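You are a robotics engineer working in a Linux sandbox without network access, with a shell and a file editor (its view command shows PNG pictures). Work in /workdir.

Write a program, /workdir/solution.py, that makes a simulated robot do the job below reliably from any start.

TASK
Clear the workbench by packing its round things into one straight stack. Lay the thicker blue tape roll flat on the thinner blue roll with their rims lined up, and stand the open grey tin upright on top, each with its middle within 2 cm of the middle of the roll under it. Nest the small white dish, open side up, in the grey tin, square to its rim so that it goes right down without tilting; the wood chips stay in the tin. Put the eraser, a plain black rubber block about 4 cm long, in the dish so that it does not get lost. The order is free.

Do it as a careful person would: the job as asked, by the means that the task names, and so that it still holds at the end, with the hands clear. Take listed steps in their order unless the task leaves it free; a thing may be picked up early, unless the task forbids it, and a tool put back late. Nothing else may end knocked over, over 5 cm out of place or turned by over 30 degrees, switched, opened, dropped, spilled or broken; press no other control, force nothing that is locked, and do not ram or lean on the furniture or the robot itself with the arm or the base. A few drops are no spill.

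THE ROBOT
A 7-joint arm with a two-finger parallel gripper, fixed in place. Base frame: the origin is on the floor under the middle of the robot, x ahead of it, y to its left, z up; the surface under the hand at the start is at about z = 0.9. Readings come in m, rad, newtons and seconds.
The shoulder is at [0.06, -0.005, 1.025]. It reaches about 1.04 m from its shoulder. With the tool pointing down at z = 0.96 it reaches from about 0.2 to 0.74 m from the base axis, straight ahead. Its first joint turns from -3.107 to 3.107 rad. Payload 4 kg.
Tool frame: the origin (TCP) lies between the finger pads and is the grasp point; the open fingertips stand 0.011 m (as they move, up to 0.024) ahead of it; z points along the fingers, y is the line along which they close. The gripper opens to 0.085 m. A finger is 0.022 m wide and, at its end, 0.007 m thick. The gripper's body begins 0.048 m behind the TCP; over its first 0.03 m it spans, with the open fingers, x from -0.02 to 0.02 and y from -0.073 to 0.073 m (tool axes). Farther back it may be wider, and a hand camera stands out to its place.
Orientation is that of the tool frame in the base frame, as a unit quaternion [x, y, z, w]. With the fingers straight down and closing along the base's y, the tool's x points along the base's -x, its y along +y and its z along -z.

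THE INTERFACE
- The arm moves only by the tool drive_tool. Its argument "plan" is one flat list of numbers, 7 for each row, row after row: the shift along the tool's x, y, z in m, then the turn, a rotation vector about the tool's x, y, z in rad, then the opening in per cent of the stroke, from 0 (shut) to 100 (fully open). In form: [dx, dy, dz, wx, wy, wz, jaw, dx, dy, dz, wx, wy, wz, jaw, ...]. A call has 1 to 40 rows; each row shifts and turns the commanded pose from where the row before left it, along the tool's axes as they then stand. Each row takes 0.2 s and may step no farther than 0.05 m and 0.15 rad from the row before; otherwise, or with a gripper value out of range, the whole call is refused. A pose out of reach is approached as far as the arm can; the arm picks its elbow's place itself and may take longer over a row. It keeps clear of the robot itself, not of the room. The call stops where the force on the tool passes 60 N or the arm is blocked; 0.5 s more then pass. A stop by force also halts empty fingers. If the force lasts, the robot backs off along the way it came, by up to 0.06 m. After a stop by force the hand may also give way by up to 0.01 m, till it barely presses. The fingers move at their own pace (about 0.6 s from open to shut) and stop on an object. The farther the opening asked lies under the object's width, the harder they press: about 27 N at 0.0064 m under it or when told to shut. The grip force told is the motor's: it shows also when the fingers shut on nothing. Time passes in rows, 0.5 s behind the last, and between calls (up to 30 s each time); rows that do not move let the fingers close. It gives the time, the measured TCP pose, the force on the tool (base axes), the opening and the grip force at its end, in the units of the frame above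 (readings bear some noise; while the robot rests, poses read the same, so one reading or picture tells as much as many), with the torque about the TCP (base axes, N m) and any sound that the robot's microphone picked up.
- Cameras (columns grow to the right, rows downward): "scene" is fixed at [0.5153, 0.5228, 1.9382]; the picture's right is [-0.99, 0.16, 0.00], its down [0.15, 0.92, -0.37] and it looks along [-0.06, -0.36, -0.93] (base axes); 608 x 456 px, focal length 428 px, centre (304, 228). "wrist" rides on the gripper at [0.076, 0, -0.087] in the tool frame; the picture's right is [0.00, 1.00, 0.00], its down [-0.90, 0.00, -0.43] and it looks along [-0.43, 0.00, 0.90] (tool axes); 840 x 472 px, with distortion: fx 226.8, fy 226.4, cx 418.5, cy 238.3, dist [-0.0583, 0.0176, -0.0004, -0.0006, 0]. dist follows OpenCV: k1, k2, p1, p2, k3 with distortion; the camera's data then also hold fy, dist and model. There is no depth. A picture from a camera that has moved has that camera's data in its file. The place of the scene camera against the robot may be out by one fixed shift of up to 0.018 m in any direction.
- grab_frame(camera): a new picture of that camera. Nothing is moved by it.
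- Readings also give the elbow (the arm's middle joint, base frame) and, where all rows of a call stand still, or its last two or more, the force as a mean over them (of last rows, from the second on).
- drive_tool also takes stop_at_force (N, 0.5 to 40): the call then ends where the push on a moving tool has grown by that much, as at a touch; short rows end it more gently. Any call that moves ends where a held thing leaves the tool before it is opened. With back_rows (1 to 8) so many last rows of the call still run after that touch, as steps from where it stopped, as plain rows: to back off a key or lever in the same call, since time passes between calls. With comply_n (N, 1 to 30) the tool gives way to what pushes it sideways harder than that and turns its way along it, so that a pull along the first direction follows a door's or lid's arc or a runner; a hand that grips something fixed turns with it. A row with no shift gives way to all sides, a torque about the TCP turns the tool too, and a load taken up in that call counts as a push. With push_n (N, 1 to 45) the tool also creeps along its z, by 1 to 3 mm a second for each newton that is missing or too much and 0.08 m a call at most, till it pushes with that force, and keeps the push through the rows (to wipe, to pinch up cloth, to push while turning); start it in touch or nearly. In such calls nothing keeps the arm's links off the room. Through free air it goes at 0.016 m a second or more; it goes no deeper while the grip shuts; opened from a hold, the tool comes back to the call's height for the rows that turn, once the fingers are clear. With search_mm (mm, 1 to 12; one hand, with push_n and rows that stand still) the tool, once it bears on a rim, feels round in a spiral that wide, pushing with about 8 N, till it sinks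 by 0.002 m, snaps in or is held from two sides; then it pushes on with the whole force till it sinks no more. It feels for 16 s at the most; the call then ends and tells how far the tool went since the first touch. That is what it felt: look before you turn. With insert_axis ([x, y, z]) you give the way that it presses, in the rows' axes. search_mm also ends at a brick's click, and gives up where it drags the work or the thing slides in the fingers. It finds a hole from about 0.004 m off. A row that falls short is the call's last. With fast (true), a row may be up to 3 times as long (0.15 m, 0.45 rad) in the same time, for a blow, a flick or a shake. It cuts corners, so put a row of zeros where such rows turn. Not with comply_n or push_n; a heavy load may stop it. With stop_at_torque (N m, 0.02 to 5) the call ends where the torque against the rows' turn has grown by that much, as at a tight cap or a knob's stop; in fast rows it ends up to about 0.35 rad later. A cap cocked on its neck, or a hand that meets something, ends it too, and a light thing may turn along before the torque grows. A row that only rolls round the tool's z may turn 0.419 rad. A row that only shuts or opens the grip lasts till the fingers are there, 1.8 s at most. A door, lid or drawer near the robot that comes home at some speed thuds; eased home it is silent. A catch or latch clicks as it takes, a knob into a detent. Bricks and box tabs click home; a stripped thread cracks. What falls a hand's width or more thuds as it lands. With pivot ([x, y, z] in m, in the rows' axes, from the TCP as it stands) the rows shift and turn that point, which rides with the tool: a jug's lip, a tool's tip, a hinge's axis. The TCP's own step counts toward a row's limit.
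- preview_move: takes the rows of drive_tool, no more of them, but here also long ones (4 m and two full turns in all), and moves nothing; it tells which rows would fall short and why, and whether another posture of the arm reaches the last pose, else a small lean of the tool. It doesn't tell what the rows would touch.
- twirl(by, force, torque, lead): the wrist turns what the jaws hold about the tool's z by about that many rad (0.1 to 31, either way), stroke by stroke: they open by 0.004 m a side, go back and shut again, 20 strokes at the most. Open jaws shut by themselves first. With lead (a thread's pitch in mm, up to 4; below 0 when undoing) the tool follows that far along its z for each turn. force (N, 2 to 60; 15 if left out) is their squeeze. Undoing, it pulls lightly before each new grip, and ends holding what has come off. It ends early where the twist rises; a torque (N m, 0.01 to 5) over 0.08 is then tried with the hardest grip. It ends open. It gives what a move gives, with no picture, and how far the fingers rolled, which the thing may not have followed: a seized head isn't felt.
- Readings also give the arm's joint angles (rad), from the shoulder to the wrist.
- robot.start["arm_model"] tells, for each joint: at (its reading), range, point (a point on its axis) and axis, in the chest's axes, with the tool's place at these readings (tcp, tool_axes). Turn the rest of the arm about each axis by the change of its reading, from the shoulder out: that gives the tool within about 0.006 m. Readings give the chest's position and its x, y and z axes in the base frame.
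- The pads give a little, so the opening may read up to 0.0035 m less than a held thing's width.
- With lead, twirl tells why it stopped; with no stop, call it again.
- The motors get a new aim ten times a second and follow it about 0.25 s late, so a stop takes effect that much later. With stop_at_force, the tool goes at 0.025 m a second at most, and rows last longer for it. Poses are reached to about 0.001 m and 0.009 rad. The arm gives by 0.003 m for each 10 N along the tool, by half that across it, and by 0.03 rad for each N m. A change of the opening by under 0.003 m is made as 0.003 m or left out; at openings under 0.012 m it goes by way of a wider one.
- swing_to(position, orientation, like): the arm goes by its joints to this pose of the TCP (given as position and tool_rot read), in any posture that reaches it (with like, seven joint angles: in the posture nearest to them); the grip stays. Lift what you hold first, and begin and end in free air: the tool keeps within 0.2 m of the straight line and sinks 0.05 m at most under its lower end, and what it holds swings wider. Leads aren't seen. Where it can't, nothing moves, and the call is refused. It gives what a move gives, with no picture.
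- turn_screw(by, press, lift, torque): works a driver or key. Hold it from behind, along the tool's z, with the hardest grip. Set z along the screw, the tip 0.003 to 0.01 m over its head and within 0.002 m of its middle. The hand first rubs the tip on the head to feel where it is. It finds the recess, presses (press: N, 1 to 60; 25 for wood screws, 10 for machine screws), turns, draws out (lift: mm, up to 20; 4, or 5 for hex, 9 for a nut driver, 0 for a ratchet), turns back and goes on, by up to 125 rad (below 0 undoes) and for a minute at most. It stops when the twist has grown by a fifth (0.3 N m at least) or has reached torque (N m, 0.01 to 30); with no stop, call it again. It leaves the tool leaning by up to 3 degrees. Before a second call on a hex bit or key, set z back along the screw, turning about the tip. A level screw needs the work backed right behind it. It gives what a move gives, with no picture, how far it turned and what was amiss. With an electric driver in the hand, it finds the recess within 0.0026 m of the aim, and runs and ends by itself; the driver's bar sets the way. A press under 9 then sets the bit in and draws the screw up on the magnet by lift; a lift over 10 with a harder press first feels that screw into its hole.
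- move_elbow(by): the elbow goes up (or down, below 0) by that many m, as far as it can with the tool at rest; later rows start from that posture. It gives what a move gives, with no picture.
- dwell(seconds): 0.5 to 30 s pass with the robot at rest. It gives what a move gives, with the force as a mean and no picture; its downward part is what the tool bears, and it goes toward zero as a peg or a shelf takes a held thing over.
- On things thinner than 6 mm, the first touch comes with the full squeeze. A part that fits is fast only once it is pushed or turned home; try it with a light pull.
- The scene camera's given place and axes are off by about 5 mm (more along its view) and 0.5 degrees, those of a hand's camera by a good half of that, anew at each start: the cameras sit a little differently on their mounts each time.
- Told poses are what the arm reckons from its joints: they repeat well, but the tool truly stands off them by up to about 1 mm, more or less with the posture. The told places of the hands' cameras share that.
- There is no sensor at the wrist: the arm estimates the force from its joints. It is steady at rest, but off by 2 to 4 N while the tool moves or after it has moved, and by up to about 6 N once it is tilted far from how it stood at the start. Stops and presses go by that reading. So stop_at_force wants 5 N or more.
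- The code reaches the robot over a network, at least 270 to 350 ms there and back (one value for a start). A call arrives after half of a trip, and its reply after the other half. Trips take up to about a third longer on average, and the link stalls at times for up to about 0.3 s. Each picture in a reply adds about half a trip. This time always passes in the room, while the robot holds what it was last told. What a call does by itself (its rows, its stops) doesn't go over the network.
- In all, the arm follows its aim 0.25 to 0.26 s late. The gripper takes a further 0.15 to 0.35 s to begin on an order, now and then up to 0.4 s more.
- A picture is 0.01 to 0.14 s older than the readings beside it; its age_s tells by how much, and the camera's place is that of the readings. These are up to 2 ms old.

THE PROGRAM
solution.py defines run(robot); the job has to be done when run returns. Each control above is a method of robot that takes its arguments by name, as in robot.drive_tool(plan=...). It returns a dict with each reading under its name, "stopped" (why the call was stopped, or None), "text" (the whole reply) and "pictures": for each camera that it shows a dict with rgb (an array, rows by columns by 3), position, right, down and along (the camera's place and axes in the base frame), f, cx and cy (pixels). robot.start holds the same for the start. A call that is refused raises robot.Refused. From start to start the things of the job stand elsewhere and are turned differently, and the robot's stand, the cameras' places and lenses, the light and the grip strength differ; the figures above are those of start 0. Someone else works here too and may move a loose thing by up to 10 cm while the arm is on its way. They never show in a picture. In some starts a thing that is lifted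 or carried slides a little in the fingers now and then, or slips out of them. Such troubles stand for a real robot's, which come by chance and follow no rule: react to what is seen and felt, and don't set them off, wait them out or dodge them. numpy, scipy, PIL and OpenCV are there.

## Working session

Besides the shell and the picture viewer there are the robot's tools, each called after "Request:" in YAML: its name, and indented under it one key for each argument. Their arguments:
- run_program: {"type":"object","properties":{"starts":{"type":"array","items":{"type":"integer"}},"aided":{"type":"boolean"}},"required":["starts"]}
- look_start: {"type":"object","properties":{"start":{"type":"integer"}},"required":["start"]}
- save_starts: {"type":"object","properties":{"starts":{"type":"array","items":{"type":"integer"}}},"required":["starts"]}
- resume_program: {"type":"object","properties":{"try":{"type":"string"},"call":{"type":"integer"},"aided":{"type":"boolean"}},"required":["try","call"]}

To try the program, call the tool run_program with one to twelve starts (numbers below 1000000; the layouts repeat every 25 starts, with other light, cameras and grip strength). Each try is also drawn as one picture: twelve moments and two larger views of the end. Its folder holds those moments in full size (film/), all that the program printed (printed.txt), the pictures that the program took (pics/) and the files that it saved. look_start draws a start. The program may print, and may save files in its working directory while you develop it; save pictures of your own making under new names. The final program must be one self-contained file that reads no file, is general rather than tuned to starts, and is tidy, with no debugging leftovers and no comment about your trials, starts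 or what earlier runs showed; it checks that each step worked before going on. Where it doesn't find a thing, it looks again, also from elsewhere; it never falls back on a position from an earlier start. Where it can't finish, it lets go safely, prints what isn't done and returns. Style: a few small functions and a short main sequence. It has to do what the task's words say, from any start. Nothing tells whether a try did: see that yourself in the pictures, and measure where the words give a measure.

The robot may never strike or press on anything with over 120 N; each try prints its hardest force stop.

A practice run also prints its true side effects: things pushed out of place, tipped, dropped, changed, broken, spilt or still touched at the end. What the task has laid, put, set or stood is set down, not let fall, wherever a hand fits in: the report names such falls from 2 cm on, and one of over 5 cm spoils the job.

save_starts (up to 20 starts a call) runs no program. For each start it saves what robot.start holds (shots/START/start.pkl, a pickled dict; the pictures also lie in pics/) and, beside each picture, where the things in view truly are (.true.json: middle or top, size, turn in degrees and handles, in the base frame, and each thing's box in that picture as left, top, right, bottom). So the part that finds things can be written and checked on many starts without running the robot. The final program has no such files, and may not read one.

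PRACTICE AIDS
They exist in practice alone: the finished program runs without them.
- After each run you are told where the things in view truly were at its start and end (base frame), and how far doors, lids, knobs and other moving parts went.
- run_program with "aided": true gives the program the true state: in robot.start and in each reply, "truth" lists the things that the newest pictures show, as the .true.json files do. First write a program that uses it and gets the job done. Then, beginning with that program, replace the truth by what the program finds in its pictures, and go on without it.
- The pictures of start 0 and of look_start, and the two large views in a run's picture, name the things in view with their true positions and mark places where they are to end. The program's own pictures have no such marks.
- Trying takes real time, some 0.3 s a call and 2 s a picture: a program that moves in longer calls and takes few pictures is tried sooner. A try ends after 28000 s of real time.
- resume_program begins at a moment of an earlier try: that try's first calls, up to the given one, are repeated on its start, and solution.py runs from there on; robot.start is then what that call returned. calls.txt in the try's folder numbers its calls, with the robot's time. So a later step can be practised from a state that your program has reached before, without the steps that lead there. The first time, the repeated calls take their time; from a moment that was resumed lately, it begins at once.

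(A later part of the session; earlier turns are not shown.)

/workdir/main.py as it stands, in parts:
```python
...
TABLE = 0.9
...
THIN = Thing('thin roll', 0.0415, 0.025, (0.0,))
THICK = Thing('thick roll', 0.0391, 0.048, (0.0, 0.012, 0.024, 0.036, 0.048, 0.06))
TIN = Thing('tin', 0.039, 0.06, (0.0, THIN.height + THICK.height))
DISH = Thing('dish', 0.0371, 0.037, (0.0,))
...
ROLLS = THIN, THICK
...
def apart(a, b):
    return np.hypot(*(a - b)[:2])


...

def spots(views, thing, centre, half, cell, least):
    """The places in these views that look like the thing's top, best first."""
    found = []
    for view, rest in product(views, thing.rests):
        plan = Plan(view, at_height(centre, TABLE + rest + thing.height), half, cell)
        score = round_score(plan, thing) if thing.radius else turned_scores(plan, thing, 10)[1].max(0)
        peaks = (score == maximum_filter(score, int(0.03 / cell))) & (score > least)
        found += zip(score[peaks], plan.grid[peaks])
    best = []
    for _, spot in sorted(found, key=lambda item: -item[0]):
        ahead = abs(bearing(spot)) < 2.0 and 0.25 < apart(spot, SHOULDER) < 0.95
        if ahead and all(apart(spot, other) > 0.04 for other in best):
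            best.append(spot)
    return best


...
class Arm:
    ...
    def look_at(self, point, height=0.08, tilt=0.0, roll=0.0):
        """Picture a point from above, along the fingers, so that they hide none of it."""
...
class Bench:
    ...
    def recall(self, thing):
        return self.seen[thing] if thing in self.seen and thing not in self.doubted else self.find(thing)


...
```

```bash
cd /workdir && sed -n 380,760p main.py; echo ------; cat debug.py; echo ------; cat exp7.py
```

```text
    def drive(self, plan, guard):
        """Run a plan, check that the load is still there, and tell what stopped it, if anything."""
        try:
            reply = self.robot.drive_tool(plan=plan, **guard)
        except self.robot.Refused as refusal:
            raise Setback(str(refusal)) from refusal
        self.take_pose(reply)
        if self.load:
            self.check_load()
        return reply['stopped']

    def move(self, position, axes=None, step=0.04, **guard):
        """Go to a pose; with a guard, tell whether a touch ended the move."""
        axes = self.axes if axes is None else axes
        for _ in range(2):
            stopped = self.drive(self.rows(position, axes, step), guard)
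            miss = np.linalg.norm(self.position - position)
            if guard and (stopped or miss > 0.007):
                return True
            if stopped:
                raise Setback(stopped)
            if miss < 0.003:  # the next rows start from the commanded pose, not the measured one
                self.position, self.axes = position, axes
            if miss < 0.007:
                return False
        raise Setback('the arm fell short')

    def set_fingers(self, opening):
        self.opening = opening
        self.move(self.position)

    def within_reach(self, position, axes):
        """This pose, leaned as far as the reach demands and the load allows."""
        sideways = hand_axes(position)[:, 1]
        tilt = least_tilt(lambda t: reachable(position, turn(t * sideways) @ axes))
        if self.keeps_level() and tilt > 0.05:
            raise Setback(f'cannot carry the {self.load.thing.name} that far')
        return position, turn(tilt * sideways) @ axes

    def travel(self, position, axes):
        """Go above a pose, over the top of everything on the bench."""
        if self.position[2] < self.clearance - 0.003:
            self.move(*self.within_reach(at_height(self.position, self.clearance), self.axes), step=0.02)
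        self.move(*self.within_reach(at_height(position, max(position[2], self.clearance)), axes))

    def withdraw(self):
        home = polar(bearing(self.position), 0.45, TABLE + 0.3)
        self.travel(home, hand_axes(home))

    def settle(self, position, axes, beyond, force=TOUCH):
        """Come down on a pose until something touches, and tell how high above it that was."""
        self.travel(position + 0.03 * UP, axes)
        touched = self.move(position + 0.02 * UP, axes, step=0.004, stop_at_force=TOUCH)
        touched = touched or self.move(position - beyond * UP, step=0.003, stop_at_force=force)
        return self.position[2] - position[2] if touched else -np.inf

    def facing(self, point):
        """The present axes, swung round the robot towards a point."""
        return turn((bearing(point) - bearing(self.position)) * UP) @ self.axes

    def picture(self, camera):
        return self.robot.grab_frame(camera=camera)['pictures'][camera]

    def look_at(self, point, height=0.08, tilt=0.0, roll=0.0):
        """Picture a point from above, along the fingers, so that they hide none of it."""
        def pose(axes):
            beside = point - axes @ CAMERA
            z = max(self.clearance, point[2] + height)
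            return beside + axes[:, 2] * (z - beside[2]) / axes[2, 2], axes

        if self.keeps_level():
            axes = self.facing(point)
        else:
            tilt = least_tilt(lambda t: reachable(*pose(hand_axes(point, t, roll))), tilt)
            axes = hand_axes(point, tilt, roll)
        self.travel(*pose(axes))
        return View(self.picture('wrist'), self.camera_shift)


# ---------------------------------------------------------------- finding things

class Bench:
    """What has been seen where."""

    def __init__(self, arm):
        self.arm, self.seen, self.doubted, self.vain_searches = arm, {}, set(), 0
        self.overview = View(arm.picture('scene'))  # shows what the arm hides later

    def taken(self, spot, thing):
        """Whether another round thing stands there."""
        others = (seen.top for other, seen in self.seen.items() if other.radius and other is not thing)
        return any(apart(spot, top) < 0.04 for top in others)

    def likely(self, thing, centre, half, *views):
        """The best few spots in wide views; those where something else stands come last."""
        found = spots(views, thing, centre, half, 0.0025, 0.35)[:3 * len(views)]
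        return sorted(found, key=lambda spot: self.taken(spot, thing))

    def guesses(self, thing):
        """Where the thing was, then what a higher look, the scene camera and a sweep suggest."""
        if thing in self.seen:
            last = self.seen[thing].top
            yield last
            yield from self.likely(thing, last, 0.25, self.arm.look_at(last, 0.2))
        scene = View(self.arm.picture('scene'))
        yield from self.likely(thing, SHOULDER + [0.4, 0, 0], 0.9, scene, self.overview)
        for angle in (0.0, 0.7, 1.4, -0.7, -1.4):
            middle = polar(angle, 0.65, TABLE)
            yield from self.likely(thing, middle, 0.4, self.arm.look_at(middle, 0.27, 0.3))

    def inspect(self, thing, guess):
        for _ in range(3):
            view = self.arm.look_at(guess)
            found = spots([view], thing, guess, 0.15, 0.0015, 0.45)
            if not found:
                return None
            if np.linalg.norm(found[0] - guess) < 0.02:
                return measure(view, thing, found[0])
            guess = found[0]
        return None

    def find(self, thing):
        """Look for a thing now; the hand ends above it."""
        for guess in self.guesses(thing):
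            sighting = self.inspect(thing, guess)
            if sighting and (thing.radius or not self.taken(sighting.top, thing)):
                self.seen[thing] = sighting
                self.doubted.discard(thing)
                if thing is TIN:
                    self.arm.tin_lifted = sighting.top[2] > TABLE + 0.1
                return sighting
        self.vain_searches += 1
        raise Setback(f'cannot find the {thing.name}')

    def recall(self, thing):
        return self.seen[thing] if thing in self.seen and thing not in self.doubted else self.find(thing)


def calibrate(arm, bench):
    """Shift the wrist camera so that views of the thick roll from all sides agree."""
    guess = bench.find(THICK).top
    views = [arm.look_at(guess, tilt=tilt, roll=roll)
             for tilt, roll in ((0, -1.4), (0, 0), (0, 1.4), (0.6, 0))]
    tops = np.concatenate([fit_rim(view, THICK, guess)[0] for view in views])
    system = np.vstack([np.c_[np.eye(3), -view.axes] for view in views])
    solution = np.linalg.lstsq(system, tops, rcond=None)[0]
    bench.doubted |= set(ROLLS)
    if abs(system @ solution - tops).max() > 0.002 or abs(solution[3:]).max() > 0.011:
        bench.seen[THIN] = bench.seen.pop(THICK)  # it may be the other roll, so try the others first
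        raise Setback('the views of the thick roll do not agree')
    arm.camera_shift = solution[3:]


# ---------------------------------------------------------------- handling things

def roll_across(sighting):
    """The least roll of the hand with which the fingers close across a thing's axis."""
    return (bearing(sighting.top) - sighting.yaw + np.pi / 2) % np.pi - np.pi / 2


def grip_pose(thing, sighting, tilt):
    grip = GRIPS[thing]
    axes = hand_axes(sighting.top, tilt, roll_across(sighting) if thing is ERASER else 0.0)
    offset = [0.0, grip.aside, grip.bite - fingertip(grip.width)]
    return sighting.top - grip.depth * UP + axes @ offset, axes


def pick(arm, thing, sighting, destination):
    """Take a thing, with the hand leaning just enough to bring it level to its destination."""
    def works(tilt):
        if thing is ERASER:  # it need not stay level
            position, axes = grip_pose(thing, sighting, tilt)
            return reachable(position + 0.03 * UP, axes)
        poses = [grip_pose(thing, end, tilt) for end in (sighting, destination)]
        return all(reachable(at_height(position, arm.clearance + 0.015), axes) for position, axes in poses)

    grip = GRIPS[thing]
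    position, axes = grip_pose(thing, sighting, least_tilt(works))
    arm.opening = grip.approach
    doubt = 0.012 if thing is ERASER else 0.0  # its height is felt, with the fingertips beside it
    if arm.settle(position, axes, doubt) > doubt + 0.004:
        raise Setback(f'a finger came down on the {thing.name}')
    foot = axes.T @ (sighting.top - thing.height * UP - position)
    if thing is ERASER:
        position, foot = arm.position + 0.002 * UP, (fingertip(grip.width) + 0.001) * UP
        arm.move(position)
    arm.set_fingers(max(grip.width - 0.013, 0.0))
    if abs(arm.width - grip.width) > (0.01 if thing is ERASER else 0.005):  # it may lie on its edge
        arm.set_fingers(grip.approach)
        raise Setback(f'the fingers missed the {thing.name}')
    arm.load = Load(thing, arm.width, foot, (position, axes))
    arm.tin_lifted |= thing is TIN
    if thing is DISH:
        arm.dish_load = arm.load
    arm.move(position + 0.025 * UP, step=0.01)


def let_go(arm):
    thing = arm.load.thing
    if thing is ERASER:  # the dish is narrowest at its floor, where opening fingers would wedge
        arm.move(arm.position + 0.004 * UP)
    arm.load = None
    arm.set_fingers(GRIPS[thing].release)
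    arm.move(*arm.within_reach(arm.position + 0.035 * UP, arm.axes), step=0.01)


def put_back(arm):
    arm.settle(*arm.load.origin, 0.012)
    let_go(arm)


def lower_onto(arm, point):
    """Lower the load's foot onto a point, and tell whether it came to bear where it should."""
    thing, axes = arm.load.thing, arm.facing(point)
    if thing is ERASER:
        axes = arm.within_reach(point + 0.04 * UP, hand_axes(point))[1]
    if thing is TIN:  # it is barely wider than the roll's hole: a little aside, its edge cannot drop in
        point = point + 0.006 * axes[:, 1]
    position = point - GRIPS[thing].sink * UP - axes @ arm.load.foot
    return -np.inf < arm.settle(position, axes, 0.012) < GRIPS[thing].leeway


def press_rim(arm, top, veer):
    """Level the dish in the tin by pressing on its rim, with one fingertip on either side."""
    def pose(tilt):
        axes = turn(veer * UP) @ hand_axes(top, tilt)
        return top + axes @ [FINGER_WIDTH / 2, 0.0, -fingertip(arm.opening)], axes

    arm.opening = 0.067
    tilt = least_tilt(lambda t: reachable(pose(t)[0] + 0.03 * UP, pose(t)[1]), 0.1)
    arm.settle(*pose(tilt), beyond=0.012, force=PRESS)
    arm.opening = arm.width  # fingers that move down here drag the dish along
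    arm.move(arm.position + 0.02 * UP, step=0.005)
    arm.opening = OPEN


def upright_dish(arm, bench):
    """Find the dish. If it lies on its side, push its upper rim until it tips onto its foot."""
    with suppress(Setback):
        return bench.recall(DISH)
    if DISH in bench.seen:
        bench.seen[FALLEN] = bench.seen.pop(DISH)
    fallen = bench.seen[DISH] = bench.find(FALLEN)
    bench.doubted.add(DISH)
    rim, mouth = at_height(fallen.top, TABLE + 0.06 + fingertip(0.0)), turn(fallen.yaw * UP)[:, 0]
    axes = hand_axes(rim, 0.0, roll_across(fallen))
    arm.opening = 0.0
    if arm.settle(*arm.within_reach(rim + 0.04 * mouth, axes), 0.0) < 0.002:
        arm.move(*arm.within_reach(rim - 0.012 * mouth, axes), step=0.004, stop_at_force=TOUCH)
    arm.opening = OPEN
    return bench.find(DISH)


def transfer(arm, bench, thing, onto):
    destination = bench.recall(onto)
    source = bench.find(thing)
    bench.doubted |= {thing, onto} - {THIN}
    pick(arm, thing, source, destination)
    destination = bench.find(onto)
    if not lower_onto(arm, destination.top):
        raise Setback(f'the {thing.name} did not come to rest on the {onto.name}')
    let_go(arm)
    if thing is DISH:
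        for veer in (-0.75, 0.75):
            press_rim(arm, bench.find(TIN).top, veer)
    bench.seen[thing] = source._replace(top=destination.top + (thing.height - GRIPS[thing].sink) * UP)
    bench.doubted |= {onto} - set(ROLLS)


def steps_left(arm, bench, slack):
    """What remains to be done, as the bench looks now; the rolls may be out of line by slack."""
    thin, thick = bench.recall(THIN).top, bench.recall(THICK).top
    if apart(thick, thin) > slack or abs(thick[2] - thin[2] - THICK.height) > 0.007:
        return STEPS
    tin = bench.recall(TIN)
    if shows_chips(tin):
        return STEPS[2:] if shows_eraser(upright_dish(arm, bench)) else STEPS[1:]
    if not shows_eraser(tin):
        return (ERASER, TIN), (TIN, THICK)
    return STEPS[3:] if apart(tin.top, thick) > 0.014 else ()


def recover(arm):
    """Set down what is still held and get clear of the bench."""
    with suppress(Setback):
        if arm.load:
            put_back(arm)
    with suppress(Setback):
        if arm.load:
            let_go(arm)
        arm.withdraw()
        arm.unfold()


def run(robot):
    arm = Arm(robot)
    bench = Bench(arm)
    arm.unfold()
    for attempt in range(MAX_ATTEMPTS):
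        steps = STEPS
        try:
            if not arm.camera_shift.any():
                calibrate(arm, bench)
            steps = steps_left(arm, bench, 0.004 + 0.001 * attempt)
            if not steps:
                break
            transfer(arm, bench, *steps[0])
        except Setback as trouble:
            print('Setback:', trouble)
            recover(arm)
            if bench.vain_searches >= MAX_VAIN_SEARCHES:
                break
    with suppress(Setback):
        arm.withdraw()
    undone = ', '.join(f'{thing.name} to {onto.name}' for thing, onto in steps)
    print(f'Not done or not confirmed: {undone}.' if steps else 'Done.')
------


# ======================= practice logging only =======================
import json as _json, time as _time
np.set_printoptions(precision=4,suppress=True,linewidth=200)
_N={'thick roll':'blue masking tape roll','thin roll':'masking tape','tin':'scrap tin','dish':'white oil dish','eraser':'black eraser'}
_T={}; _S={'arm':None,'n':0,'t':0}
def _log(*a):
    with open('log.txt','a') as f: print('%5.1f'%_S['t'],*a,file=f)
def _mm(v): return (np.asarray(v)*1000).round(1)
def _top(th): return np.array(_T[th.name]['centre'])+UP*th.height/2 if th.name in _T else np.zeros(3)
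def _note(r):
    a=_S['arm']; _S['t']=r.get('time_s',_S['t'])
    for t in r.get('truth',[]):
        for k,n in _N.items():
            if t['name']==n:
                held=a.load.thing.name if a and a.load else None
                if k in _T and k!=held and (held,k) not in (('dish','eraser'),('tin','eraser'),('tin','dish')) and np.linalg.norm(np.subtract(t['centre'],_T[k]['centre']))>0.006:
                    _log('MOVED',k,_T[k]['centre'],t['centre'],'tilt',t['tilt'],'tcp before %.3f after %.3f'%(np.linalg.norm(_T[k]['centre']-a.position),np.linalg.norm(np.subtract(_T[k]['centre'],r.get('position',a.position)))))
                _T[k]=t
class _Robot:
    def __init__(s,r): s.r=r; s.start=r.start; s.Refused=r.Refused; _note(r.start)
    def drive_tool(s,**k):
        r=s.r.drive_tool(**k); _S['n']+=1; _note(r)
        _log('  mv',_S['n'],'G' if 'stop_at_force' in k else ' ',np.array(r['position']),'F',r['contact_force'],'w',r['gripper_width'],'g',r['grasp_force'],'held',_S['arm'].load and _S['arm'].load.thing.name.split()[0],'j',np.round(r['joint angles'],1),(r['stopped'] or '')[:60],[(q,r[q]) for q in r if q not in s.start and q[:6] not in('joints','mean f','stoppe')] or '')
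        return r
    def swing_to(s,**k):
        r=s.r.swing_to(**k); _S['n']+=1; _note(r); _log('swing',np.round(r['joint angles'],1),r['stopped']); return r
    def grab_frame(s,**k):
        r=s.r.grab_frame(**k); _S['n']+=1; _note(r); a=_S['arm']
        with open('pics.jsonl','a') as f: f.write(_json.dumps(dict(n=_S['n'],cam=k['camera'],p=a.position.tolist(),R=a.axes.tolist(),w=a.width,shift=a.camera_shift.tolist(),want=_S.get('want'),held=a.load and a.load.thing.name,truth=_T))+'\n')
        return r
def _state(*names):
    return ' | '.join('%s %s t%s'%(k,_T[k]['centre'],_T[k]['tilt']) for k in names if k in _T)
_init=Arm.__init__
def _i(s,r): _init(s,r); _S['arm']=s
Arm.__init__=_i
_find=Bench.find
def _f(s,th):
    _S['want']=th.name; n=_S['n']; r=_find(s,th)
    ex=''
    if th is ERASER and 'eraser' in _T: ex='yaw err %.1f'%((np.degrees(r.yaw)-_T['eraser']['yaw']+90)%180-90)
    if th in(TIN,DISH):
        l,b=inside(r); ex='chips %.2f dark %.2f'%(np.mean((b<np.median(b)-0.1)&(l>0.45*np.median(l))),np.mean(l<0.45*np.median(l)))
    _log('FOUND',th.name,r.top,'err',_mm(r.top-_top(th)),ex,'calls',_S['n']-n); return r
Bench.find=_f
_fit=fit_rim
def fit_rim(view,th,top):
    r=_fit(view,th,top)
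    _log('   fit',th.name,'moved',_mm(r[0]-top),'err',_mm(r[0]-_top(th)),'share %.2f'%r[1])
    return r
_cal=calibrate
def calibrate(a,b): _cal(a,b); _log('CALIB',_mm(a.camera_shift))
_pick=pick
def pick(a,th,s,d):
    _log('PICK',th.name); _pick(a,th,s,d); _log('PICKED tool tilt %.0f'%np.degrees(np.arccos(min(1,-a.axes[2,2]))),'w',a.width,_state(th.name))
_st=Arm.settle
def _s(a,*p,**k):
    r=_st(a,*p,**k); _log('SETTLE %.1f'%(r*1000),a.load.thing.name if a.load else '-',*(['PRESS',_state('dish','tin')] if 'force' in k else [])); return r
Arm.settle=_s
_lg=let_go
def let_go(a):
    k=a.load.thing.name; _log('INHAND slide',_mm(np.array(_T[k]['centre'])-UP*a.load.thing.height/2-a.position-a.axes@a.load.foot),_state(k)); _lg(a); _log('LOOSE',_state(k))
_print=print
def print(*a,**k):
    _print(*a,**k)
    if 'file' not in k: _log('SAY',*a)
_run=run
def run(robot):
    t=_time.process_time()
    try: _run(_Robot(robot))
    finally:
        _log('END cpu %.0f'%(_time.process_time()-t),_state(*_N))
        if len(_T)==5:
            c={k:np.array(v['centre']) for k,v in _T.items()}
            _log('RESULT',*['%s %s t%s'%(a,_mm(c[a]-c[b]),_T[a]['tilt']) for a,b in (('thick roll','thin roll'),('tin','thick roll'),('dish','tin'),('eraser','dish'))])
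_top0=_top
def _top(th): return np.array(_T['dish']['centre']) if th is FALLEN and 'dish' in _T else _top0(th)
------

_tr=transfer; _staged=[]
def transfer(arm,bench,thing,onto):
    if thing is DISH and not _staged:
        _staged.append(1)
        _tr(arm,bench,TIN,THICK)
        dest=bench.find(TIN); src=bench.find(DISH)
        pick(arm,DISH,src,dest); top=bench.find(TIN).top
        ax=arm.facing(top); arm.move(top-0.012*UP-ax@arm.load.foot+0.06*UP,ax); arm.move(arm.position-0.06*UP,step=0.01)
        bench.seen[DISH]=src._replace(top=top); bench.doubted|={TIN,DISH,THICK}
        arm.load=Load(TIN,0.0788,None,None)
        arm.check_load()
    _tr(arm,bench,thing,onto)
```

```bash
cd /workdir && cp main.py main_v5a.py && python3 - <<'E'
s=open('main.py').read()
s=s.replace('''def spots(views, thing, centre, half, cell, least):
    """The places in these views that look like the thing's top, best first."""
    found = []
    for view, rest in product(views, thing.rests):
''','''def spots(views, thing, rests, centre, half, cell, least):
    """The places in these views that look like the thing's top, best first."""
    found = []
    for view, rest in product(views, rests):
''')
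s=s.replace('''found = spots(views, thing, centre, half, 0.0025, 0.35)[:3 * len(views)]''','''found = spots(views, thing, thing.rests, centre, half, 0.0025, 0.35)[:3 * len(views)]''')
s=s.replace('''    def inspect(self, thing, guess):
        for _ in range(3):
            view = self.arm.look_at(guess)
            found = spots([view], thing, guess, 0.15, 0.0015, 0.45)
''','''    def rests(self, thing, place):
        """Where the rolls are, the tin can only be on top, though its floor looks like a lower rim."""
        on_rolls = thing is TIN and apart(place, self.seen[THICK].top) < 0.04
        return TIN.rests[-1:] if on_rolls else thing.rests

    def inspect(self, thing, guess):
        for _ in range(3):
            view = self.arm.look_at(guess)
            found = spots([view], thing, self.rests(thing, guess), guess, 0.15, 0.0015, 0.45)
''')
s=s.replace('''    thin, thick = bench.recall(THIN).top, bench.recall(THICK).top
''','''    if arm.tin_lifted and bench.recall(TIN).top[2] > TABLE + 0.1:  # it hides the rolls
        bench.doubted -= set(ROLLS)
    thin, thick = bench.recall(THIN).top, bench.recall(THICK).top
''')
open('main.py','w').write(s)
E
diff main_v5a.py main.py; awk 'length>110' main.py; cat main.py debug.py exp7.py > solution.py; python3 -c "import ast;ast.parse(open('solution.py').read())"
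```

```text
231c231
< def spots(views, thing, centre, half, cell, least):
---
> def spots(views, thing, rests, centre, half, cell, least):
234c234
<     for view, rest in product(views, thing.rests):
---
>     for view, rest in product(views, rests):
475c475
<         found = spots(views, thing, centre, half, 0.0025, 0.35)[:3 * len(views)]
---
>         found = spots(views, thing, thing.rests, centre, half, 0.0025, 0.35)[:3 * len(views)]
489a490,494
>     def rests(self, thing, place):
>         """Where the rolls are, the tin can only be on top, though its floor looks like a lower rim."""
>         on_rolls = thing is TIN and apart(place, self.seen[THICK].top) < 0.04
>         return TIN.rests[-1:] if on_rolls else thing.rests
> 
493c498
<             found = spots([view], thing, guess, 0.15, 0.0015, 0.45)
---
>             found = spots([view], thing, self.rests(thing, guess), guess, 0.15, 0.0015, 0.45)
650a656,657
>     if arm.tin_lifted and bench.recall(TIN).top[2] > TABLE + 0.1:  # it hides the rolls
>         bench.doubted -= set(ROLLS)
```

Request:
run_program:
  starts: [1082,1163,590,824]
  aided: true

```text
start 1082: the program ran to its end; ended at 361 s after 194 calls; force stops 0; side effects: none; picture: runs/051_start1082/film.png
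truly, at the start (base frame, m): blue masking tape roll middle [0.48, 0.37, 0.971], turned -45.0 degrees; masking tape middle [0.691, 0.308, 0.912], turned -52.0 degrees; scrap tin middle [0.794, 0.082, 0.93], turned -115.0 degrees; white oil dish middle [0.585, -0.007, 0.918], turned -112.0 degrees; black eraser middle [0.303, 0.592, 0.914], turned -39.0 degrees; mahogany offcut middle [0.228, 0.282, 0.933], turned -90.0 degrees; loose ebony fretboard middle [0.268, 0.483, 0.912], turned -132.0 degrees; guitar neck middle [0.04, 0.516, 0.976], turned 63.0 degrees; green bench mat middle [0.247, 0.483, 0.901], turned -45.0 degrees; spiral notepad middle [0.336, 0.429, 0.905], turned -111.0 degrees; inner handscrew handle middle [0.38, 0.39, 0.927], turned to -0.0 degrees (shut 0.0, open 360.0); small glue bottle middle [0.246, 0.52, 0.911], turned -133.0 degrees; blue pencil middle [0.381, 0.32, 0.906], turned -117.0 degrees; wooden handscrew clamp middle [0.438, 0.387, 0.925], turned -108.0 degrees; fret spacing card middle [0.425, 0.211, 0.902], turned -107.0 degrees; try square middle [0.338, 0.562, 0.911], turned -28.0 degrees
truly, at the end (base frame, m): blue masking tape roll middle [0.693, 0.309, 0.949], turned -60.0 degrees; masking tape middle [0.691, 0.308, 0.912], turned -53.0 degrees; scrap tin middle [0.694, 0.303, 1.003], turned -96.0 degrees; white oil dish middle [0.694, 0.304, 1.019], turned -81.0 degrees; black eraser middle [0.693, 0.304, 1.01], turned -146.0 degrees; fret spacing card middle [0.425, 0.211, 0.902], turned -107.0 degrees; outer handscrew handle middle [0.553, 0.333, 0.926], turned to -0.0 degrees (shut 0.0, open 360.0); blue pencil middle [0.381, 0.32, 0.906], turned -117.0 degrees; wooden handscrew clamp middle [0.438, 0.387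, 0.925], turned -108.0 degrees; handscrew jaw middle [0.49, 0.386, 0.925], turned to -0.0 degrees (shut -12.0, open 38.0); inner handscrew handle middle [0.38, 0.39, 0.927], turned to 0.0 degrees (shut 0.0, open 360.0); mahogany offcut middle [0.228, 0.282, 0.933], turned -90.0 degrees; spiral notepad middle [0.336, 0.429, 0.905], turned -111.0 degrees; loose ebony fretboard middle [0.268, 0.483, 0.912], turned -132.0 degrees
truly, parts that move: inner handscrew handle turns from 0 (shut) to 360 (open) degrees: -0 at the start, -0 to -0 on the way, 0 at the end; outer handscrew handle turns from 0 (shut) to 360 (open) degrees: -0 at the start, -0 to -0 on the way, -0 at the end; handscrew jaw turns from -12 (shut) to 38 (open) degrees: -0 at the start, -0 to -0 on the way, -0 at the end
Setback: the tin slipped and left the dish in the fingers
Setback: the fingers missed the eraser
Done.

start 1163: the program ran to its end; ended at 308 s after 154 calls; force stops 0; side effects: none; picture: runs/051_start1163/film.png
truly, at the start (base frame, m): blue masking tape roll middle [0.516, 0.405, 0.971], turned -45.0 degrees; masking tape middle [0.827, 0.179, 0.912], turned 92.0 degrees; scrap tin middle [0.798, 0.014, 0.93], turned -134.0 degrees; white oil dish middle [0.56, 0.064, 0.918], turned -27.0 degrees; black eraser middle [0.338, 0.627, 0.914], turned -39.0 degrees; fret spacing card middle [0.46, 0.246, 0.902], turned -107.0 degrees; mahogany offcut middle [0.263, 0.317, 0.933], turned -90.0 degrees; blue pencil middle [0.416, 0.356, 0.906], turned -117.0 degrees; inner handscrew handle middle [0.416, 0.425, 0.927], turned to -0.0 degrees (shut 0.0, open 360.0); wooden handscrew clamp middle [0.473, 0.422, 0.925], turned -108.0 degrees; outer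 handscrew handle middle [0.588, 0.369, 0.926], turned to -0.0 degrees (shut 0.0, open 360.0); handscrew jaw middle [0.525, 0.421, 0.925], turned to -0.0 degrees (shut -12.0, open 38.0)
truly, at the end (base frame, m): blue masking tape roll middle [0.829, 0.181, 0.949], turned -71.0 degrees; masking tape middle [0.827, 0.178, 0.912], turned 92.0 degrees; scrap tin middle [0.83, 0.176, 1.003], turned -119.0 degrees; white oil dish middle [0.831, 0.176, 1.014], turned -16.0 degrees; black eraser middle [0.832, 0.177, 1.006], turned -159.0 degrees; fret spacing card middle [0.46, 0.246, 0.902], turned -107.0 degrees; outer handscrew handle middle [0.588, 0.369, 0.926], turned to -0.0 degrees (shut 0.0, open 360.0); blue pencil middle [0.416, 0.356, 0.906], turned -117.0 degrees; mahogany offcut middle [0.263, 0.317, 0.933], turned -90.0 degrees; wooden handscrew clamp middle [0.473, 0.422, 0.925], turned -108.0 degrees; handscrew jaw middle [0.525, 0.421, 0.925], turned to -0.0 degrees (shut -12.0, open 38.0); inner handscrew handle middle [0.416, 0.425, 0.927], turned to 0.0 degrees (shut 0.0, open 360.0)
truly, parts that move: inner handscrew handle turns from 0 (shut) to 360 (open) degrees: -0 at the start, -0 to -0 on the way, 0 at the end; outer handscrew handle turns from 0 (shut) to 360 (open) degrees: -0 at the start, -0 to -0 on the way, -0 at the end; handscrew jaw turns from -12 (shut) to 38 (open) degrees: -0 at the start, -0 to -0 on the way, -0 at the end
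Setback: the tin slipped and left the dish in the fingers
Done.

start 590: the program ran to its end; ended at 301 s after 160 calls; force stops 0; side effects: none; picture: runs/051_start590/film.png
truly, at the start (base frame, m): blue masking tape roll middle [0.445, 0.405, 0.971], turned -45.0 degrees; masking tape middle [0.682, 0.098, 0.912], turned 50.0 degrees; scrap tin middle [0.517, 0.015, 0.93], turned -174.0 degrees; white oil dish middle [0.458, 0.124, 0.918], turned -143.0 degrees; black eraser middle [0.268, 0.627, 0.914], turned -39.0 degrees; inner handscrew handle middle [0.345, 0.425, 0.927], turned to -0.0 degrees (shut 0.0, open 360.0); blue pencil middle [0.346, 0.356, 0.906], turned -117.0 degrees; wooden handscrew clamp middle [0.402, 0.422, 0.925], turned -108.0 degrees; mahogany offcut middle [0.193, 0.317, 0.933], turned -90.0 degrees; fret spacing card middle [0.389, 0.246, 0.902], turned -107.0 degrees; handscrew jaw middle [0.455, 0.421, 0.925], turned to -0.0 degrees (shut -12.0, open 38.0); outer handscrew handle middle [0.518, 0.369, 0.926], turned to -0.0 degrees (shut 0.0, open 360.0); spiral notepad middle [0.301, 0.464, 0.905], turned -111.0 degrees; loose ebony fretboard middle [0.233, 0.518, 0.912], turned -132.0 degrees; green bench mat middle [0.212, 0.519, 0.901], turned -45.0 degrees; small glue bottle middle [0.211, 0.555, 0.911], turned -133.0 degrees
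truly, at the end (base frame, m): blue masking tape roll middle [0.683, 0.099, 0.949], turned -77.0 degrees; masking tape middle [0.682, 0.098, 0.912], turned 50.0 degrees; scrap tin middle [0.683, 0.098, 1.003], turned -166.0 degrees; white oil dish middle [0.683, 0.098, 1.015], turned -140.0 degrees; black eraser middle [0.683, 0.097, 1.006], turned -160.0 degrees; fret spacing card middle [0.389, 0.246, 0.902], turned -107.0 degrees; outer handscrew handle middle [0.518, 0.369, 0.926], turned to -0.0 degrees (shut 0.0, open 360.0); blue pencil middle [0.346, 0.356, 0.906], turned -117.0 degrees
truly, parts that move: inner handscrew handle turns from 0 (shut) to 360 (open) degrees: -0 at the start, -0 to -0 on the way, -0 at the end; handscrew jaw turns from -12 (shut) to 38 (open) degrees: -0 at the start, -0 to -0 on the way, -0 at the end; outer handscrew handle turns from 0 (shut) to 360 (open) degrees: -0 at the start, -0 to -0 on the way, -0 at the end
Setback: the tin slipped and left the dish in the fingers
Done.

start 824: the program ran to its end; ended at 315 s after 167 calls; force stops 0; side effects: none; picture: runs/051_start824/film.png
truly, at the start (base frame, m): blue masking tape roll middle [0.516, 0.405, 0.971], turned -45.0 degrees; masking tape middle [0.832, 0.273, 0.912], turned -123.0 degrees; scrap tin middle [0.729, -0.135, 0.93], turned -43.0 degrees; white oil dish middle [0.589, 0.073, 0.918], turned 68.0 degrees; black eraser middle [0.339, 0.627, 0.914], turned -39.0 degrees; fret spacing card middle [0.46, 0.246, 0.902], turned -107.0 degrees; mahogany offcut middle [0.263, 0.317, 0.933], turned -90.0 degrees
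truly, at the end (base frame, m): blue masking tape roll middle [0.833, 0.271, 0.949], turned -59.0 degrees; masking tape middle [0.832, 0.273, 0.912], turned -123.0 degrees; scrap tin middle [0.835, 0.266, 1.003], turned -13.0 degrees; white oil dish middle [0.836, 0.266, 1.019], turned 77.0 degrees; black eraser middle [0.837, 0.266, 1.01], turned -163.0 degrees; fret spacing card middle [0.46, 0.246, 0.902], turned -107.0 degrees; outer handscrew handle middle [0.588, 0.369, 0.926], turned to -0.0 degrees (shut 0.0, open 360.0); blue pencil middle [0.417, 0.356, 0.906], turned -117.0 degrees; mahogany offcut middle [0.263, 0.317, 0.933], turned -90.0 degrees; wooden handscrew clamp middle [0.473, 0.422, 0.925], turned -108.0 degrees; handscrew jaw middle [0.526, 0.421, 0.925], turned to -0.0 degrees (shut -12.0, open 38.0); inner handscrew handle middle [0.416, 0.425, 0.927], turned to -0.0 degrees (shut 0.0, open 360.0)
truly, parts that move: outer handscrew handle turns from 0 (shut) to 360 (open) degrees: -0 at the start, -0 to -0 on the way, -0 at the end; handscrew jaw turns from -12 (shut) to 38 (open) degrees: -0 at the start, -0 to -0 on the way, -0 at the end; inner handscrew handle turns from 0 (shut) to 360 (open) degrees: -0 at the start, -0 to -0 on the way, -0 at the end; blue bar clamp pad slides from 0 (shut) to 25 (open) mm: -0 at the start, -0 to -0 on the way, -0 at the end; blue bar clamp jaw slides from 0 (shut) to 420 (open) mm: 0 at the start, 0 to 0 on the way, 0 at the end; blue bar clamp handle turns from 0 (shut) to 360 (open) degrees: -0 at the start, -0 to -0 on the way, -0 at the end
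Setback: the tin slipped and left the dish in the fingers
Done.
```

```bash
cd /workdir && for d in runs/051_*; do echo == $d; grep -E "SAY|RESULT|MOVED|PRESS" $d/log.txt | cut -c1-220; done; grep -nE "SAY|PICK|FOUND|SETTLE|LOOSE" runs/051_start1082/log.txt | cut -c1-200
```

```text
== runs/051_start1082
196.0 SAY Setback: the tin slipped and left the dish in the fingers
247.2 SAY Setback: the fingers missed the eraser
299.0 MOVED dish [0.693, 0.304, 1.029] [0.694, 0.303, 1.019] tilt 1 tcp before 0.021 after 0.021
299.0 MOVED eraser [0.692, 0.304, 1.021] [0.692, 0.303, 1.01] tilt 1 tcp before 0.030 after 0.029
311.8 SETTLE 2.4 - PRESS dish [0.693, 0.302, 1.018] t1 | tin [0.693, 0.301, 1.003] t1
325.9 MOVED tin [0.693, 0.297, 1.003] [0.701, 0.294, 1.003] tilt 0 tcp before 0.070 after 0.049
325.9 MOVED dish [0.692, 0.297, 1.019] [0.701, 0.294, 1.018] tilt 1 tcp before 0.054 after 0.033
325.9 MOVED eraser [0.691, 0.297, 1.01] [0.7, 0.294, 1.01] tilt 1 tcp before 0.063 after 0.042
325.9 SETTLE -1.2 - PRESS dish [0.701, 0.294, 1.018] t1 | tin [0.701, 0.294, 1.003] t0
360.8 SAY Done.
360.8 RESULT thick roll [ 2.  1. 37.] t0 tin [ 1. -6. 54.] t0 dish [ 0.  1. 16.] t1 eraser [-1.  0. -9.] t1
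== runs/051_start1163
192.9 SAY Setback: the tin slipped and left the dish in the fingers
266.7 MOVED dish [0.833, 0.177, 1.033] [0.831, 0.176, 1.014] tilt 2 tcp before 0.020 after 0.019
266.7 MOVED eraser [0.834, 0.178, 1.025] [0.832, 0.178, 1.006] tilt 2 tcp before 0.028 after 0.027
280.8 SETTLE -1.6 - PRESS dish [0.831, 0.177, 1.013] t2 | tin [0.83, 0.176, 1.002] t1
297.2 SETTLE -0.6 - PRESS dish [0.831, 0.177, 1.013] t2 | tin [0.83, 0.176, 1.002] t1
308.2 SAY Done.
308.2 RESULT thick roll [ 2.  3. 37.] t0 tin [ 1. -5. 54.] t0 dish [ 1.  0. 11.] t2 eraser [ 1.  1. -8.] t2
== runs/051_start590
198.1 SAY Setback: the tin slipped and left the dish in the fingers
264.1 MOVED dish [0.685, 0.094, 1.029] [0.684, 0.094, 1.015] tilt 2 tcp before 0.021 after 0.021
264.1 MOVED eraser [0.684, 0.093, 1.021] [0.684, 0.093, 1.006] tilt 2 tcp before 0.029 after 0.029
278.0 SETTLE -2.3 - PRESS dish [0.686, 0.095, 1.014] t2 | tin [0.686, 0.096, 1.002] t0
293.3 SETTLE 0.1 - PRESS dish [0.685, 0.096, 1.014] t2 | tin [0.685, 0.097, 1.003] t0
301.3 SAY Done.
301.3 RESULT thick roll [ 1.  1. 37.] t0 tin [ 0. -1. 54.] t0 dish [ 0.  0. 12.] t2 eraser [ 0. -1. -9.] t2
== runs/051_start824
204.5 SAY Setback: the tin slipped and left the dish in the fingers
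279.7 MOVED dish [0.837, 0.266, 1.032] [0.835, 0.266, 1.019] tilt 3 tcp before 0.020 after 0.020
279.7 MOVED eraser [0.838, 0.265, 1.023] [0.837, 0.265, 1.01] tilt 3 tcp before 0.029 after 0.029
292.0 SETTLE 2.7 - PRESS dish [0.836, 0.266, 1.018] t1 | tin [0.835, 0.266, 1.003] t0
305.4 SETTLE 1.2 - PRESS dish [0.836, 0.266, 1.017] t1 | tin [0.835, 0.266, 1.002] t0
315.2 SAY Done.
315.2 RESULT thick roll [ 1. -2. 37.] t0 tin [ 2. -5. 54.] t0 dish [ 1.  0. 16.] t1 eraser [ 1.  0. -9.] t1
7: 18.3 FOUND thick roll [0.4829 0.3685 0.9997] err [ 2.9 -1.5  4.7]  calls 7
19: 38.5 FOUND thin roll [0.6914 0.3082 0.9243] err [ 0.4  0.2 -0.2]  calls 3
22: 41.2 FOUND thick roll [0.4812 0.3705 0.9956] err [1.2 0.5 0.6]  calls 2
25: 42.9 FOUND thick roll [0.4811 0.3704 0.9957] err [1.1 0.4 0.7]  calls 2
26: 42.9 PICK thick roll
30: 49.6 SETTLE -inf -
33: 53.0 PICKED tool tilt 14 w 0.016 thick roll [0.48, 0.371, 0.996] t1
37: 55.9 FOUND thin roll [0.6918 0.3083 0.9243] err [ 0.8  0.3 -0.2]  calls 3
41: 64.1 SETTLE 6.0 thick roll
45: 67.4 LOOSE thick roll [0.693, 0.309, 0.949] t0
49: 70.3 FOUND thick roll [0.6937 0.3092 0.9737] err [0.7 0.2 0.7]  calls 3
53: 76.2 FOUND tin [0.7948 0.0819 0.96  ] err [ 0.8 -0.1 -0. ] chips 0.25 dark 0.00 calls 5
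56: 79.8 FOUND dish [ 0.586  -0.0065  0.937 ] err [1.  0.5 0.5] chips 0.00 dark 0.00 calls 3
58: 87.8 FOUND eraser [0.3036 0.5924 0.912 ] err [ 0.6  0.4 -8. ] yaw err 0.4 calls 3
59: 87.8 PICK eraser
64:101.8 SETTLE 4.5 -
68:105.9 PICKED tool tilt 0 w 0.0184 eraser [0.303, 0.592, 0.94] t0
72:112.6 FOUND dish [ 0.586  -0.0064  0.937 ] err [1.  0.6 0.5] chips 0.00 dark 0.00 calls 3
76:122.8 SETTLE -0.9 eraser
81:127.0 LOOSE eraser [0.584, -0.006, 0.91] t0
85:129.9 FOUND dish [ 0.586  -0.0065  0.937 ] err [0.  0.5 0.5] chips 0.00 dark 0.19 calls 3
88:132.8 FOUND tin [0.7943 0.0818 0.96  ] err [ 0.3 -0.2 -0. ] chips 0.25 dark 0.00 calls 2
89:132.8 PICK tin
93:142.2 SETTLE -inf -
96:145.1 PICKED tool tilt 19 w 0.0788 tin [0.794, 0.081, 0.956] t0
100:149.4 FOUND thick roll [0.6936 0.3089 0.9742] err [ 0.6 -0.1  1.2]  calls 3
104:156.1 SETTLE -3.0 tin
108:159.2 LOOSE tin [0.694, 0.303, 1.003] t0
116:168.4 FOUND tin [0.6931 0.3046 1.033 ] err [-0.9  1.6  0. ] chips 0.26 dark 0.01 calls 9
119:171.6 FOUND dish [ 0.5862 -0.0071  0.937 ] err [ 0.2 -0.1  0.5] chips 0.00 dark 0.19 calls 2
120:171.6 PICK dish
124:183.9 SETTLE -inf -
127:186.8 PICKED tool tilt 19 w 0.0736 dish [0.585, -0.008, 0.943] t0
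131:191.6 FOUND tin [0.695  0.3037 1.033 ] err [1.  0.7 0. ] chips 0.24 dark 0.00 calls 3
134:196.0 SAY Setback: the tin slipped and left the dish in the fingers
139:211.2 SETTLE 0.7 dish
143:214.6 LOOSE dish [0.586, -0.007, 0.918] t0
149:223.3 FOUND tin [0.6931 0.3045 1.033 ] err [-0.9  1.5  0. ] chips 0.25 dark 0.01 calls 2
153:226.6 FOUND dish [0.7033 0.3022 0.937 ] err [117.3 309.2   0.5] chips 0.00 dark 0.00 calls 4
155:229.9 FOUND eraser [ 0.5853 -0.0068  0.912 ] err [ 0.3 -0.8 -4. ] yaw err 0.0 calls 2
156:229.9 PICK eraser
160:243.2 SETTLE 15.1 -
164:247.2 SAY Setback: the fingers missed the eraser
176:267.4 FOUND dish [ 0.5851 -0.0067  0.937 ] err [1.1 0.3 0.5] chips 0.00 dark 0.18 calls 11
179:269.0 FOUND dish [ 0.5848 -0.0069  0.937 ] err [0.8 0.1 0.5] chips 0.00 dark 0.19 calls 2
180:269.0 PICK dish
184:281.9 SETTLE -inf -
187:284.8 PICKED tool tilt 19 w 0.0736 dish [0.584, -0.006, 0.943] t0
191:289.7 FOUND tin [0.6951 0.3036 1.033 ] err [1.1 0.6 0. ] chips 0.24 dark 0.00 calls 3
195:297.5 SETTLE 2.0 dish
201:300.7 LOOSE dish [0.694, 0.303, 1.019] t1
205:303.2 FOUND tin [0.6951 0.3037 1.033 ] err [1.1 0.7 0. ] chips 0.00 dark 0.13 calls 3
209:311.8 SETTLE 2.4 - PRESS dish [0.693, 0.302, 1.018] t1 | tin [0.693, 0.301, 1.003] t1
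214:317.4 FOUND tin [0.6935 0.2972 1.033 ] err [0.5 0.2 0. ] chips 0.00 dark 0.10 calls 3
221:325.9 SETTLE -1.2 - PRESS dish [0.701, 0.294, 1.018] t1 | tin [0.701, 0.294, 1.003] t0
226:331.6 FOUND tin [0.7022 0.2941 1.033 ] err [1.2 0.1 0. ] chips 0.00 dark 0.13 calls 3
229:333.4 FOUND tin [0.7023 0.2944 1.033 ] err [1.3 0.4 0. ] chips 0.00 dark 0.11 calls 2
230:333.4 PICK tin
234:341.8 SETTLE -inf -
237:344.8 PICKED tool tilt 21 w 0.0788 tin [0.701, 0.294, 1.027] t0
240:346.4 FOUND thick roll [0.6937 0.3092 0.9742] err [0.7 0.2 1.2]  calls 2
244:352.5 SETTLE -0.0 tin
248:355.4 LOOSE tin [0.694, 0.303, 1.003] t0
252:358.4 FOUND tin [0.6954 0.3038 1.033 ] err [1.4 0.8 0. ] chips 0.00 dark 0.12 calls 3
254:360.8 SAY Done.
```

```bash
cd /workdir && python3 - <<'E'
s=open('main.py').read()
s=s.replace('''        """Where the rolls are, the tin can only be on top, though its floor looks like a lower rim."""
        on_rolls = thing is TIN and apart(place, self.seen[THICK].top) < 0.04
        return TIN.rests[-1:] if on_rolls else thing.rests
''','''        """Where the rolls are, tin and dish cannot be on the bench, though circles show down there."""
        on_rolls = thing in (TIN, DISH) and apart(place, self.seen[THICK].top) < 0.04
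        return thing.rests[1:] if on_rolls else thing.rests
''')
open('main.py','w').write(s)
E
awk 'length>110' main.py; cat main.py debug.py exp7.py > solution.py; python3 -c "import ast;ast.parse(open('solution.py').read())"; grep -n "def rests" -A4 main.py
```

```text
490:    def rests(self, thing, place):
491-        """Where the rolls are, tin and dish cannot be on the bench, though circles show down there."""
492-        on_rolls = thing in (TIN, DISH) and apart(place, self.seen[THICK].top) < 0.04
493-        return thing.rests[1:] if on_rolls else thing.rests
494-
```

Request:
run_program:
  starts: [1082,772]
  aided: true

```text
start 1082: the program ran to its end; ended at 263 s after 139 calls; force stops 0; side effects: chip tipped; picture: runs/052_start1082/film.png
truly, at the start (base frame, m): blue masking tape roll middle [0.48, 0.37, 0.971], turned -45.0 degrees; masking tape middle [0.691, 0.308, 0.912], turned -52.0 degrees; scrap tin middle [0.794, 0.082, 0.93], turned -115.0 degrees; white oil dish middle [0.585, -0.007, 0.918], turned -112.0 degrees; black eraser middle [0.303, 0.592, 0.914], turned -39.0 degrees; mahogany offcut middle [0.228, 0.282, 0.933], turned -90.0 degrees; loose ebony fretboard middle [0.268, 0.483, 0.912], turned -132.0 degrees; guitar neck middle [0.04, 0.516, 0.976], turned 63.0 degrees; green bench mat middle [0.247, 0.483, 0.901], turned -45.0 degrees; spiral notepad middle [0.336, 0.429, 0.905], turned -111.0 degrees; inner handscrew handle middle [0.38, 0.39, 0.927], turned to -0.0 degrees (shut 0.0, open 360.0); small glue bottle middle [0.246, 0.52, 0.911], turned -133.0 degrees; blue pencil middle [0.381, 0.32, 0.906], turned -117.0 degrees; wooden handscrew clamp middle [0.438, 0.387, 0.925], turned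 -108.0 degrees; fret spacing card middle [0.425, 0.211, 0.902], turned -107.0 degrees; try square middle [0.338, 0.562, 0.911], turned -28.0 degrees
truly, at the end (base frame, m): blue masking tape roll middle [0.692, 0.309, 0.949], turned -57.0 degrees; masking tape middle [0.691, 0.308, 0.912], turned -52.0 degrees; scrap tin middle [0.694, 0.304, 1.003], turned -107.0 degrees; white oil dish middle [0.698, 0.302, 1.018], turned -82.0 degrees; black eraser middle [0.699, 0.302, 1.009], turned -151.0 degrees; fret spacing card middle [0.425, 0.211, 0.902], turned -107.0 degrees; outer handscrew handle middle [0.553, 0.333, 0.926], turned to -0.0 degrees (shut 0.0, open 360.0); blue pencil middle [0.381, 0.32, 0.906], turned -117.0 degrees; wooden handscrew clamp middle [0.438, 0.387, 0.925], turned -108.0 degrees; handscrew jaw middle [0.49, 0.386, 0.925], turned to -0.0 degrees (shut -12.0, open 38.0); inner handscrew handle middle [0.38, 0.39, 0.927], turned to 0.0 degrees (shut 0.0, open 360.0); mahogany offcut middle [0.228, 0.282, 0.933], turned -90.0 degrees; spiral notepad middle [0.336, 0.429, 0.905], turned -111.0 degrees; loose ebony fretboard middle [0.268, 0.483, 0.912], turned -132.0 degrees
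truly, parts that move: inner handscrew handle turns from 0 (shut) to 360 (open) degrees: -0 at the start, -0 to -0 on the way, 0 at the end; outer handscrew handle turns from 0 (shut) to 360 (open) degrees: -0 at the start, -0 to -0 on the way, -0 at the end; handscrew jaw turns from -12 (shut) to 38 (open) degrees: -0 at the start, -0 to -0 on the way, -0 at the end
Setback: the tin slipped out of the fingers
Done.

start 772: the program ran to its end; ended at 250 s after 129 calls; force stops 0; side effects: none; picture: runs/052_start772/film.png
truly, at the start (base frame, m): blue masking tape roll middle [0.516, 0.405, 0.971], turned -45.0 degrees; masking tape middle [0.788, 0.274, 0.912], turned -49.0 degrees; scrap tin middle [0.781, 0.0, 0.93], turned 95.0 degrees; white oil dish middle [0.571, 0.096, 0.918], turned 76.0 degrees; black eraser middle [0.338, 0.627, 0.914], turned -39.0 degrees; fret spacing card middle [0.46, 0.246, 0.902], turned -107.0 degrees; blue bar clamp pad middle [0.556, -0.074, 0.747], slid to -0.0 (shut 0.0, open 0.025)
truly, at the end (base frame, m): blue masking tape roll middle [0.793, 0.275, 0.949], turned -67.0 degrees; masking tape middle [0.788, 0.274, 0.912], turned -49.0 degrees; scrap tin middle [0.795, 0.27, 1.003], turned 116.0 degrees; white oil dish middle [0.795, 0.27, 1.018], turned 96.0 degrees; black eraser middle [0.796, 0.269, 1.009], turned -133.0 degrees; fret spacing card middle [0.46, 0.246, 0.902], turned -107.0 degrees; outer handscrew handle middle [0.588, 0.369, 0.926], turned to -0.0 degrees (shut 0.0, open 360.0); blue pencil middle [0.416, 0.356, 0.906], turned -117.0 degrees; mahogany offcut middle [0.263, 0.317, 0.933], turned -90.0 degrees; wooden handscrew clamp middle [0.473, 0.422,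 0.925], turned -108.0 degrees; handscrew jaw middle [0.525, 0.421, 0.925], turned to -0.0 degrees (shut -12.0, open 38.0); inner handscrew handle middle [0.416, 0.425, 0.927], turned to 0.0 degrees (shut 0.0, open 360.0); spiral notepad middle [0.371, 0.464, 0.905], turned -111.0 degrees
truly, parts that move: blue bar clamp pad slides from 0 (shut) to 25 (open) mm: -0 at the start, -0 to -0 on the way, -0 at the end; outer handscrew handle turns from 0 (shut) to 360 (open) degrees: -0 at the start, -0 to -0 on the way, -0 at the end; handscrew jaw turns from -12 (shut) to 38 (open) degrees: -0 at the start, -0 to -0 on the way, -0 at the end; inner handscrew handle turns from 0 (shut) to 360 (open) degrees: -0 at the start, -0 to -0 on the way, 0 at the end
Setback: the dish slipped out of the fingers
Done.
```

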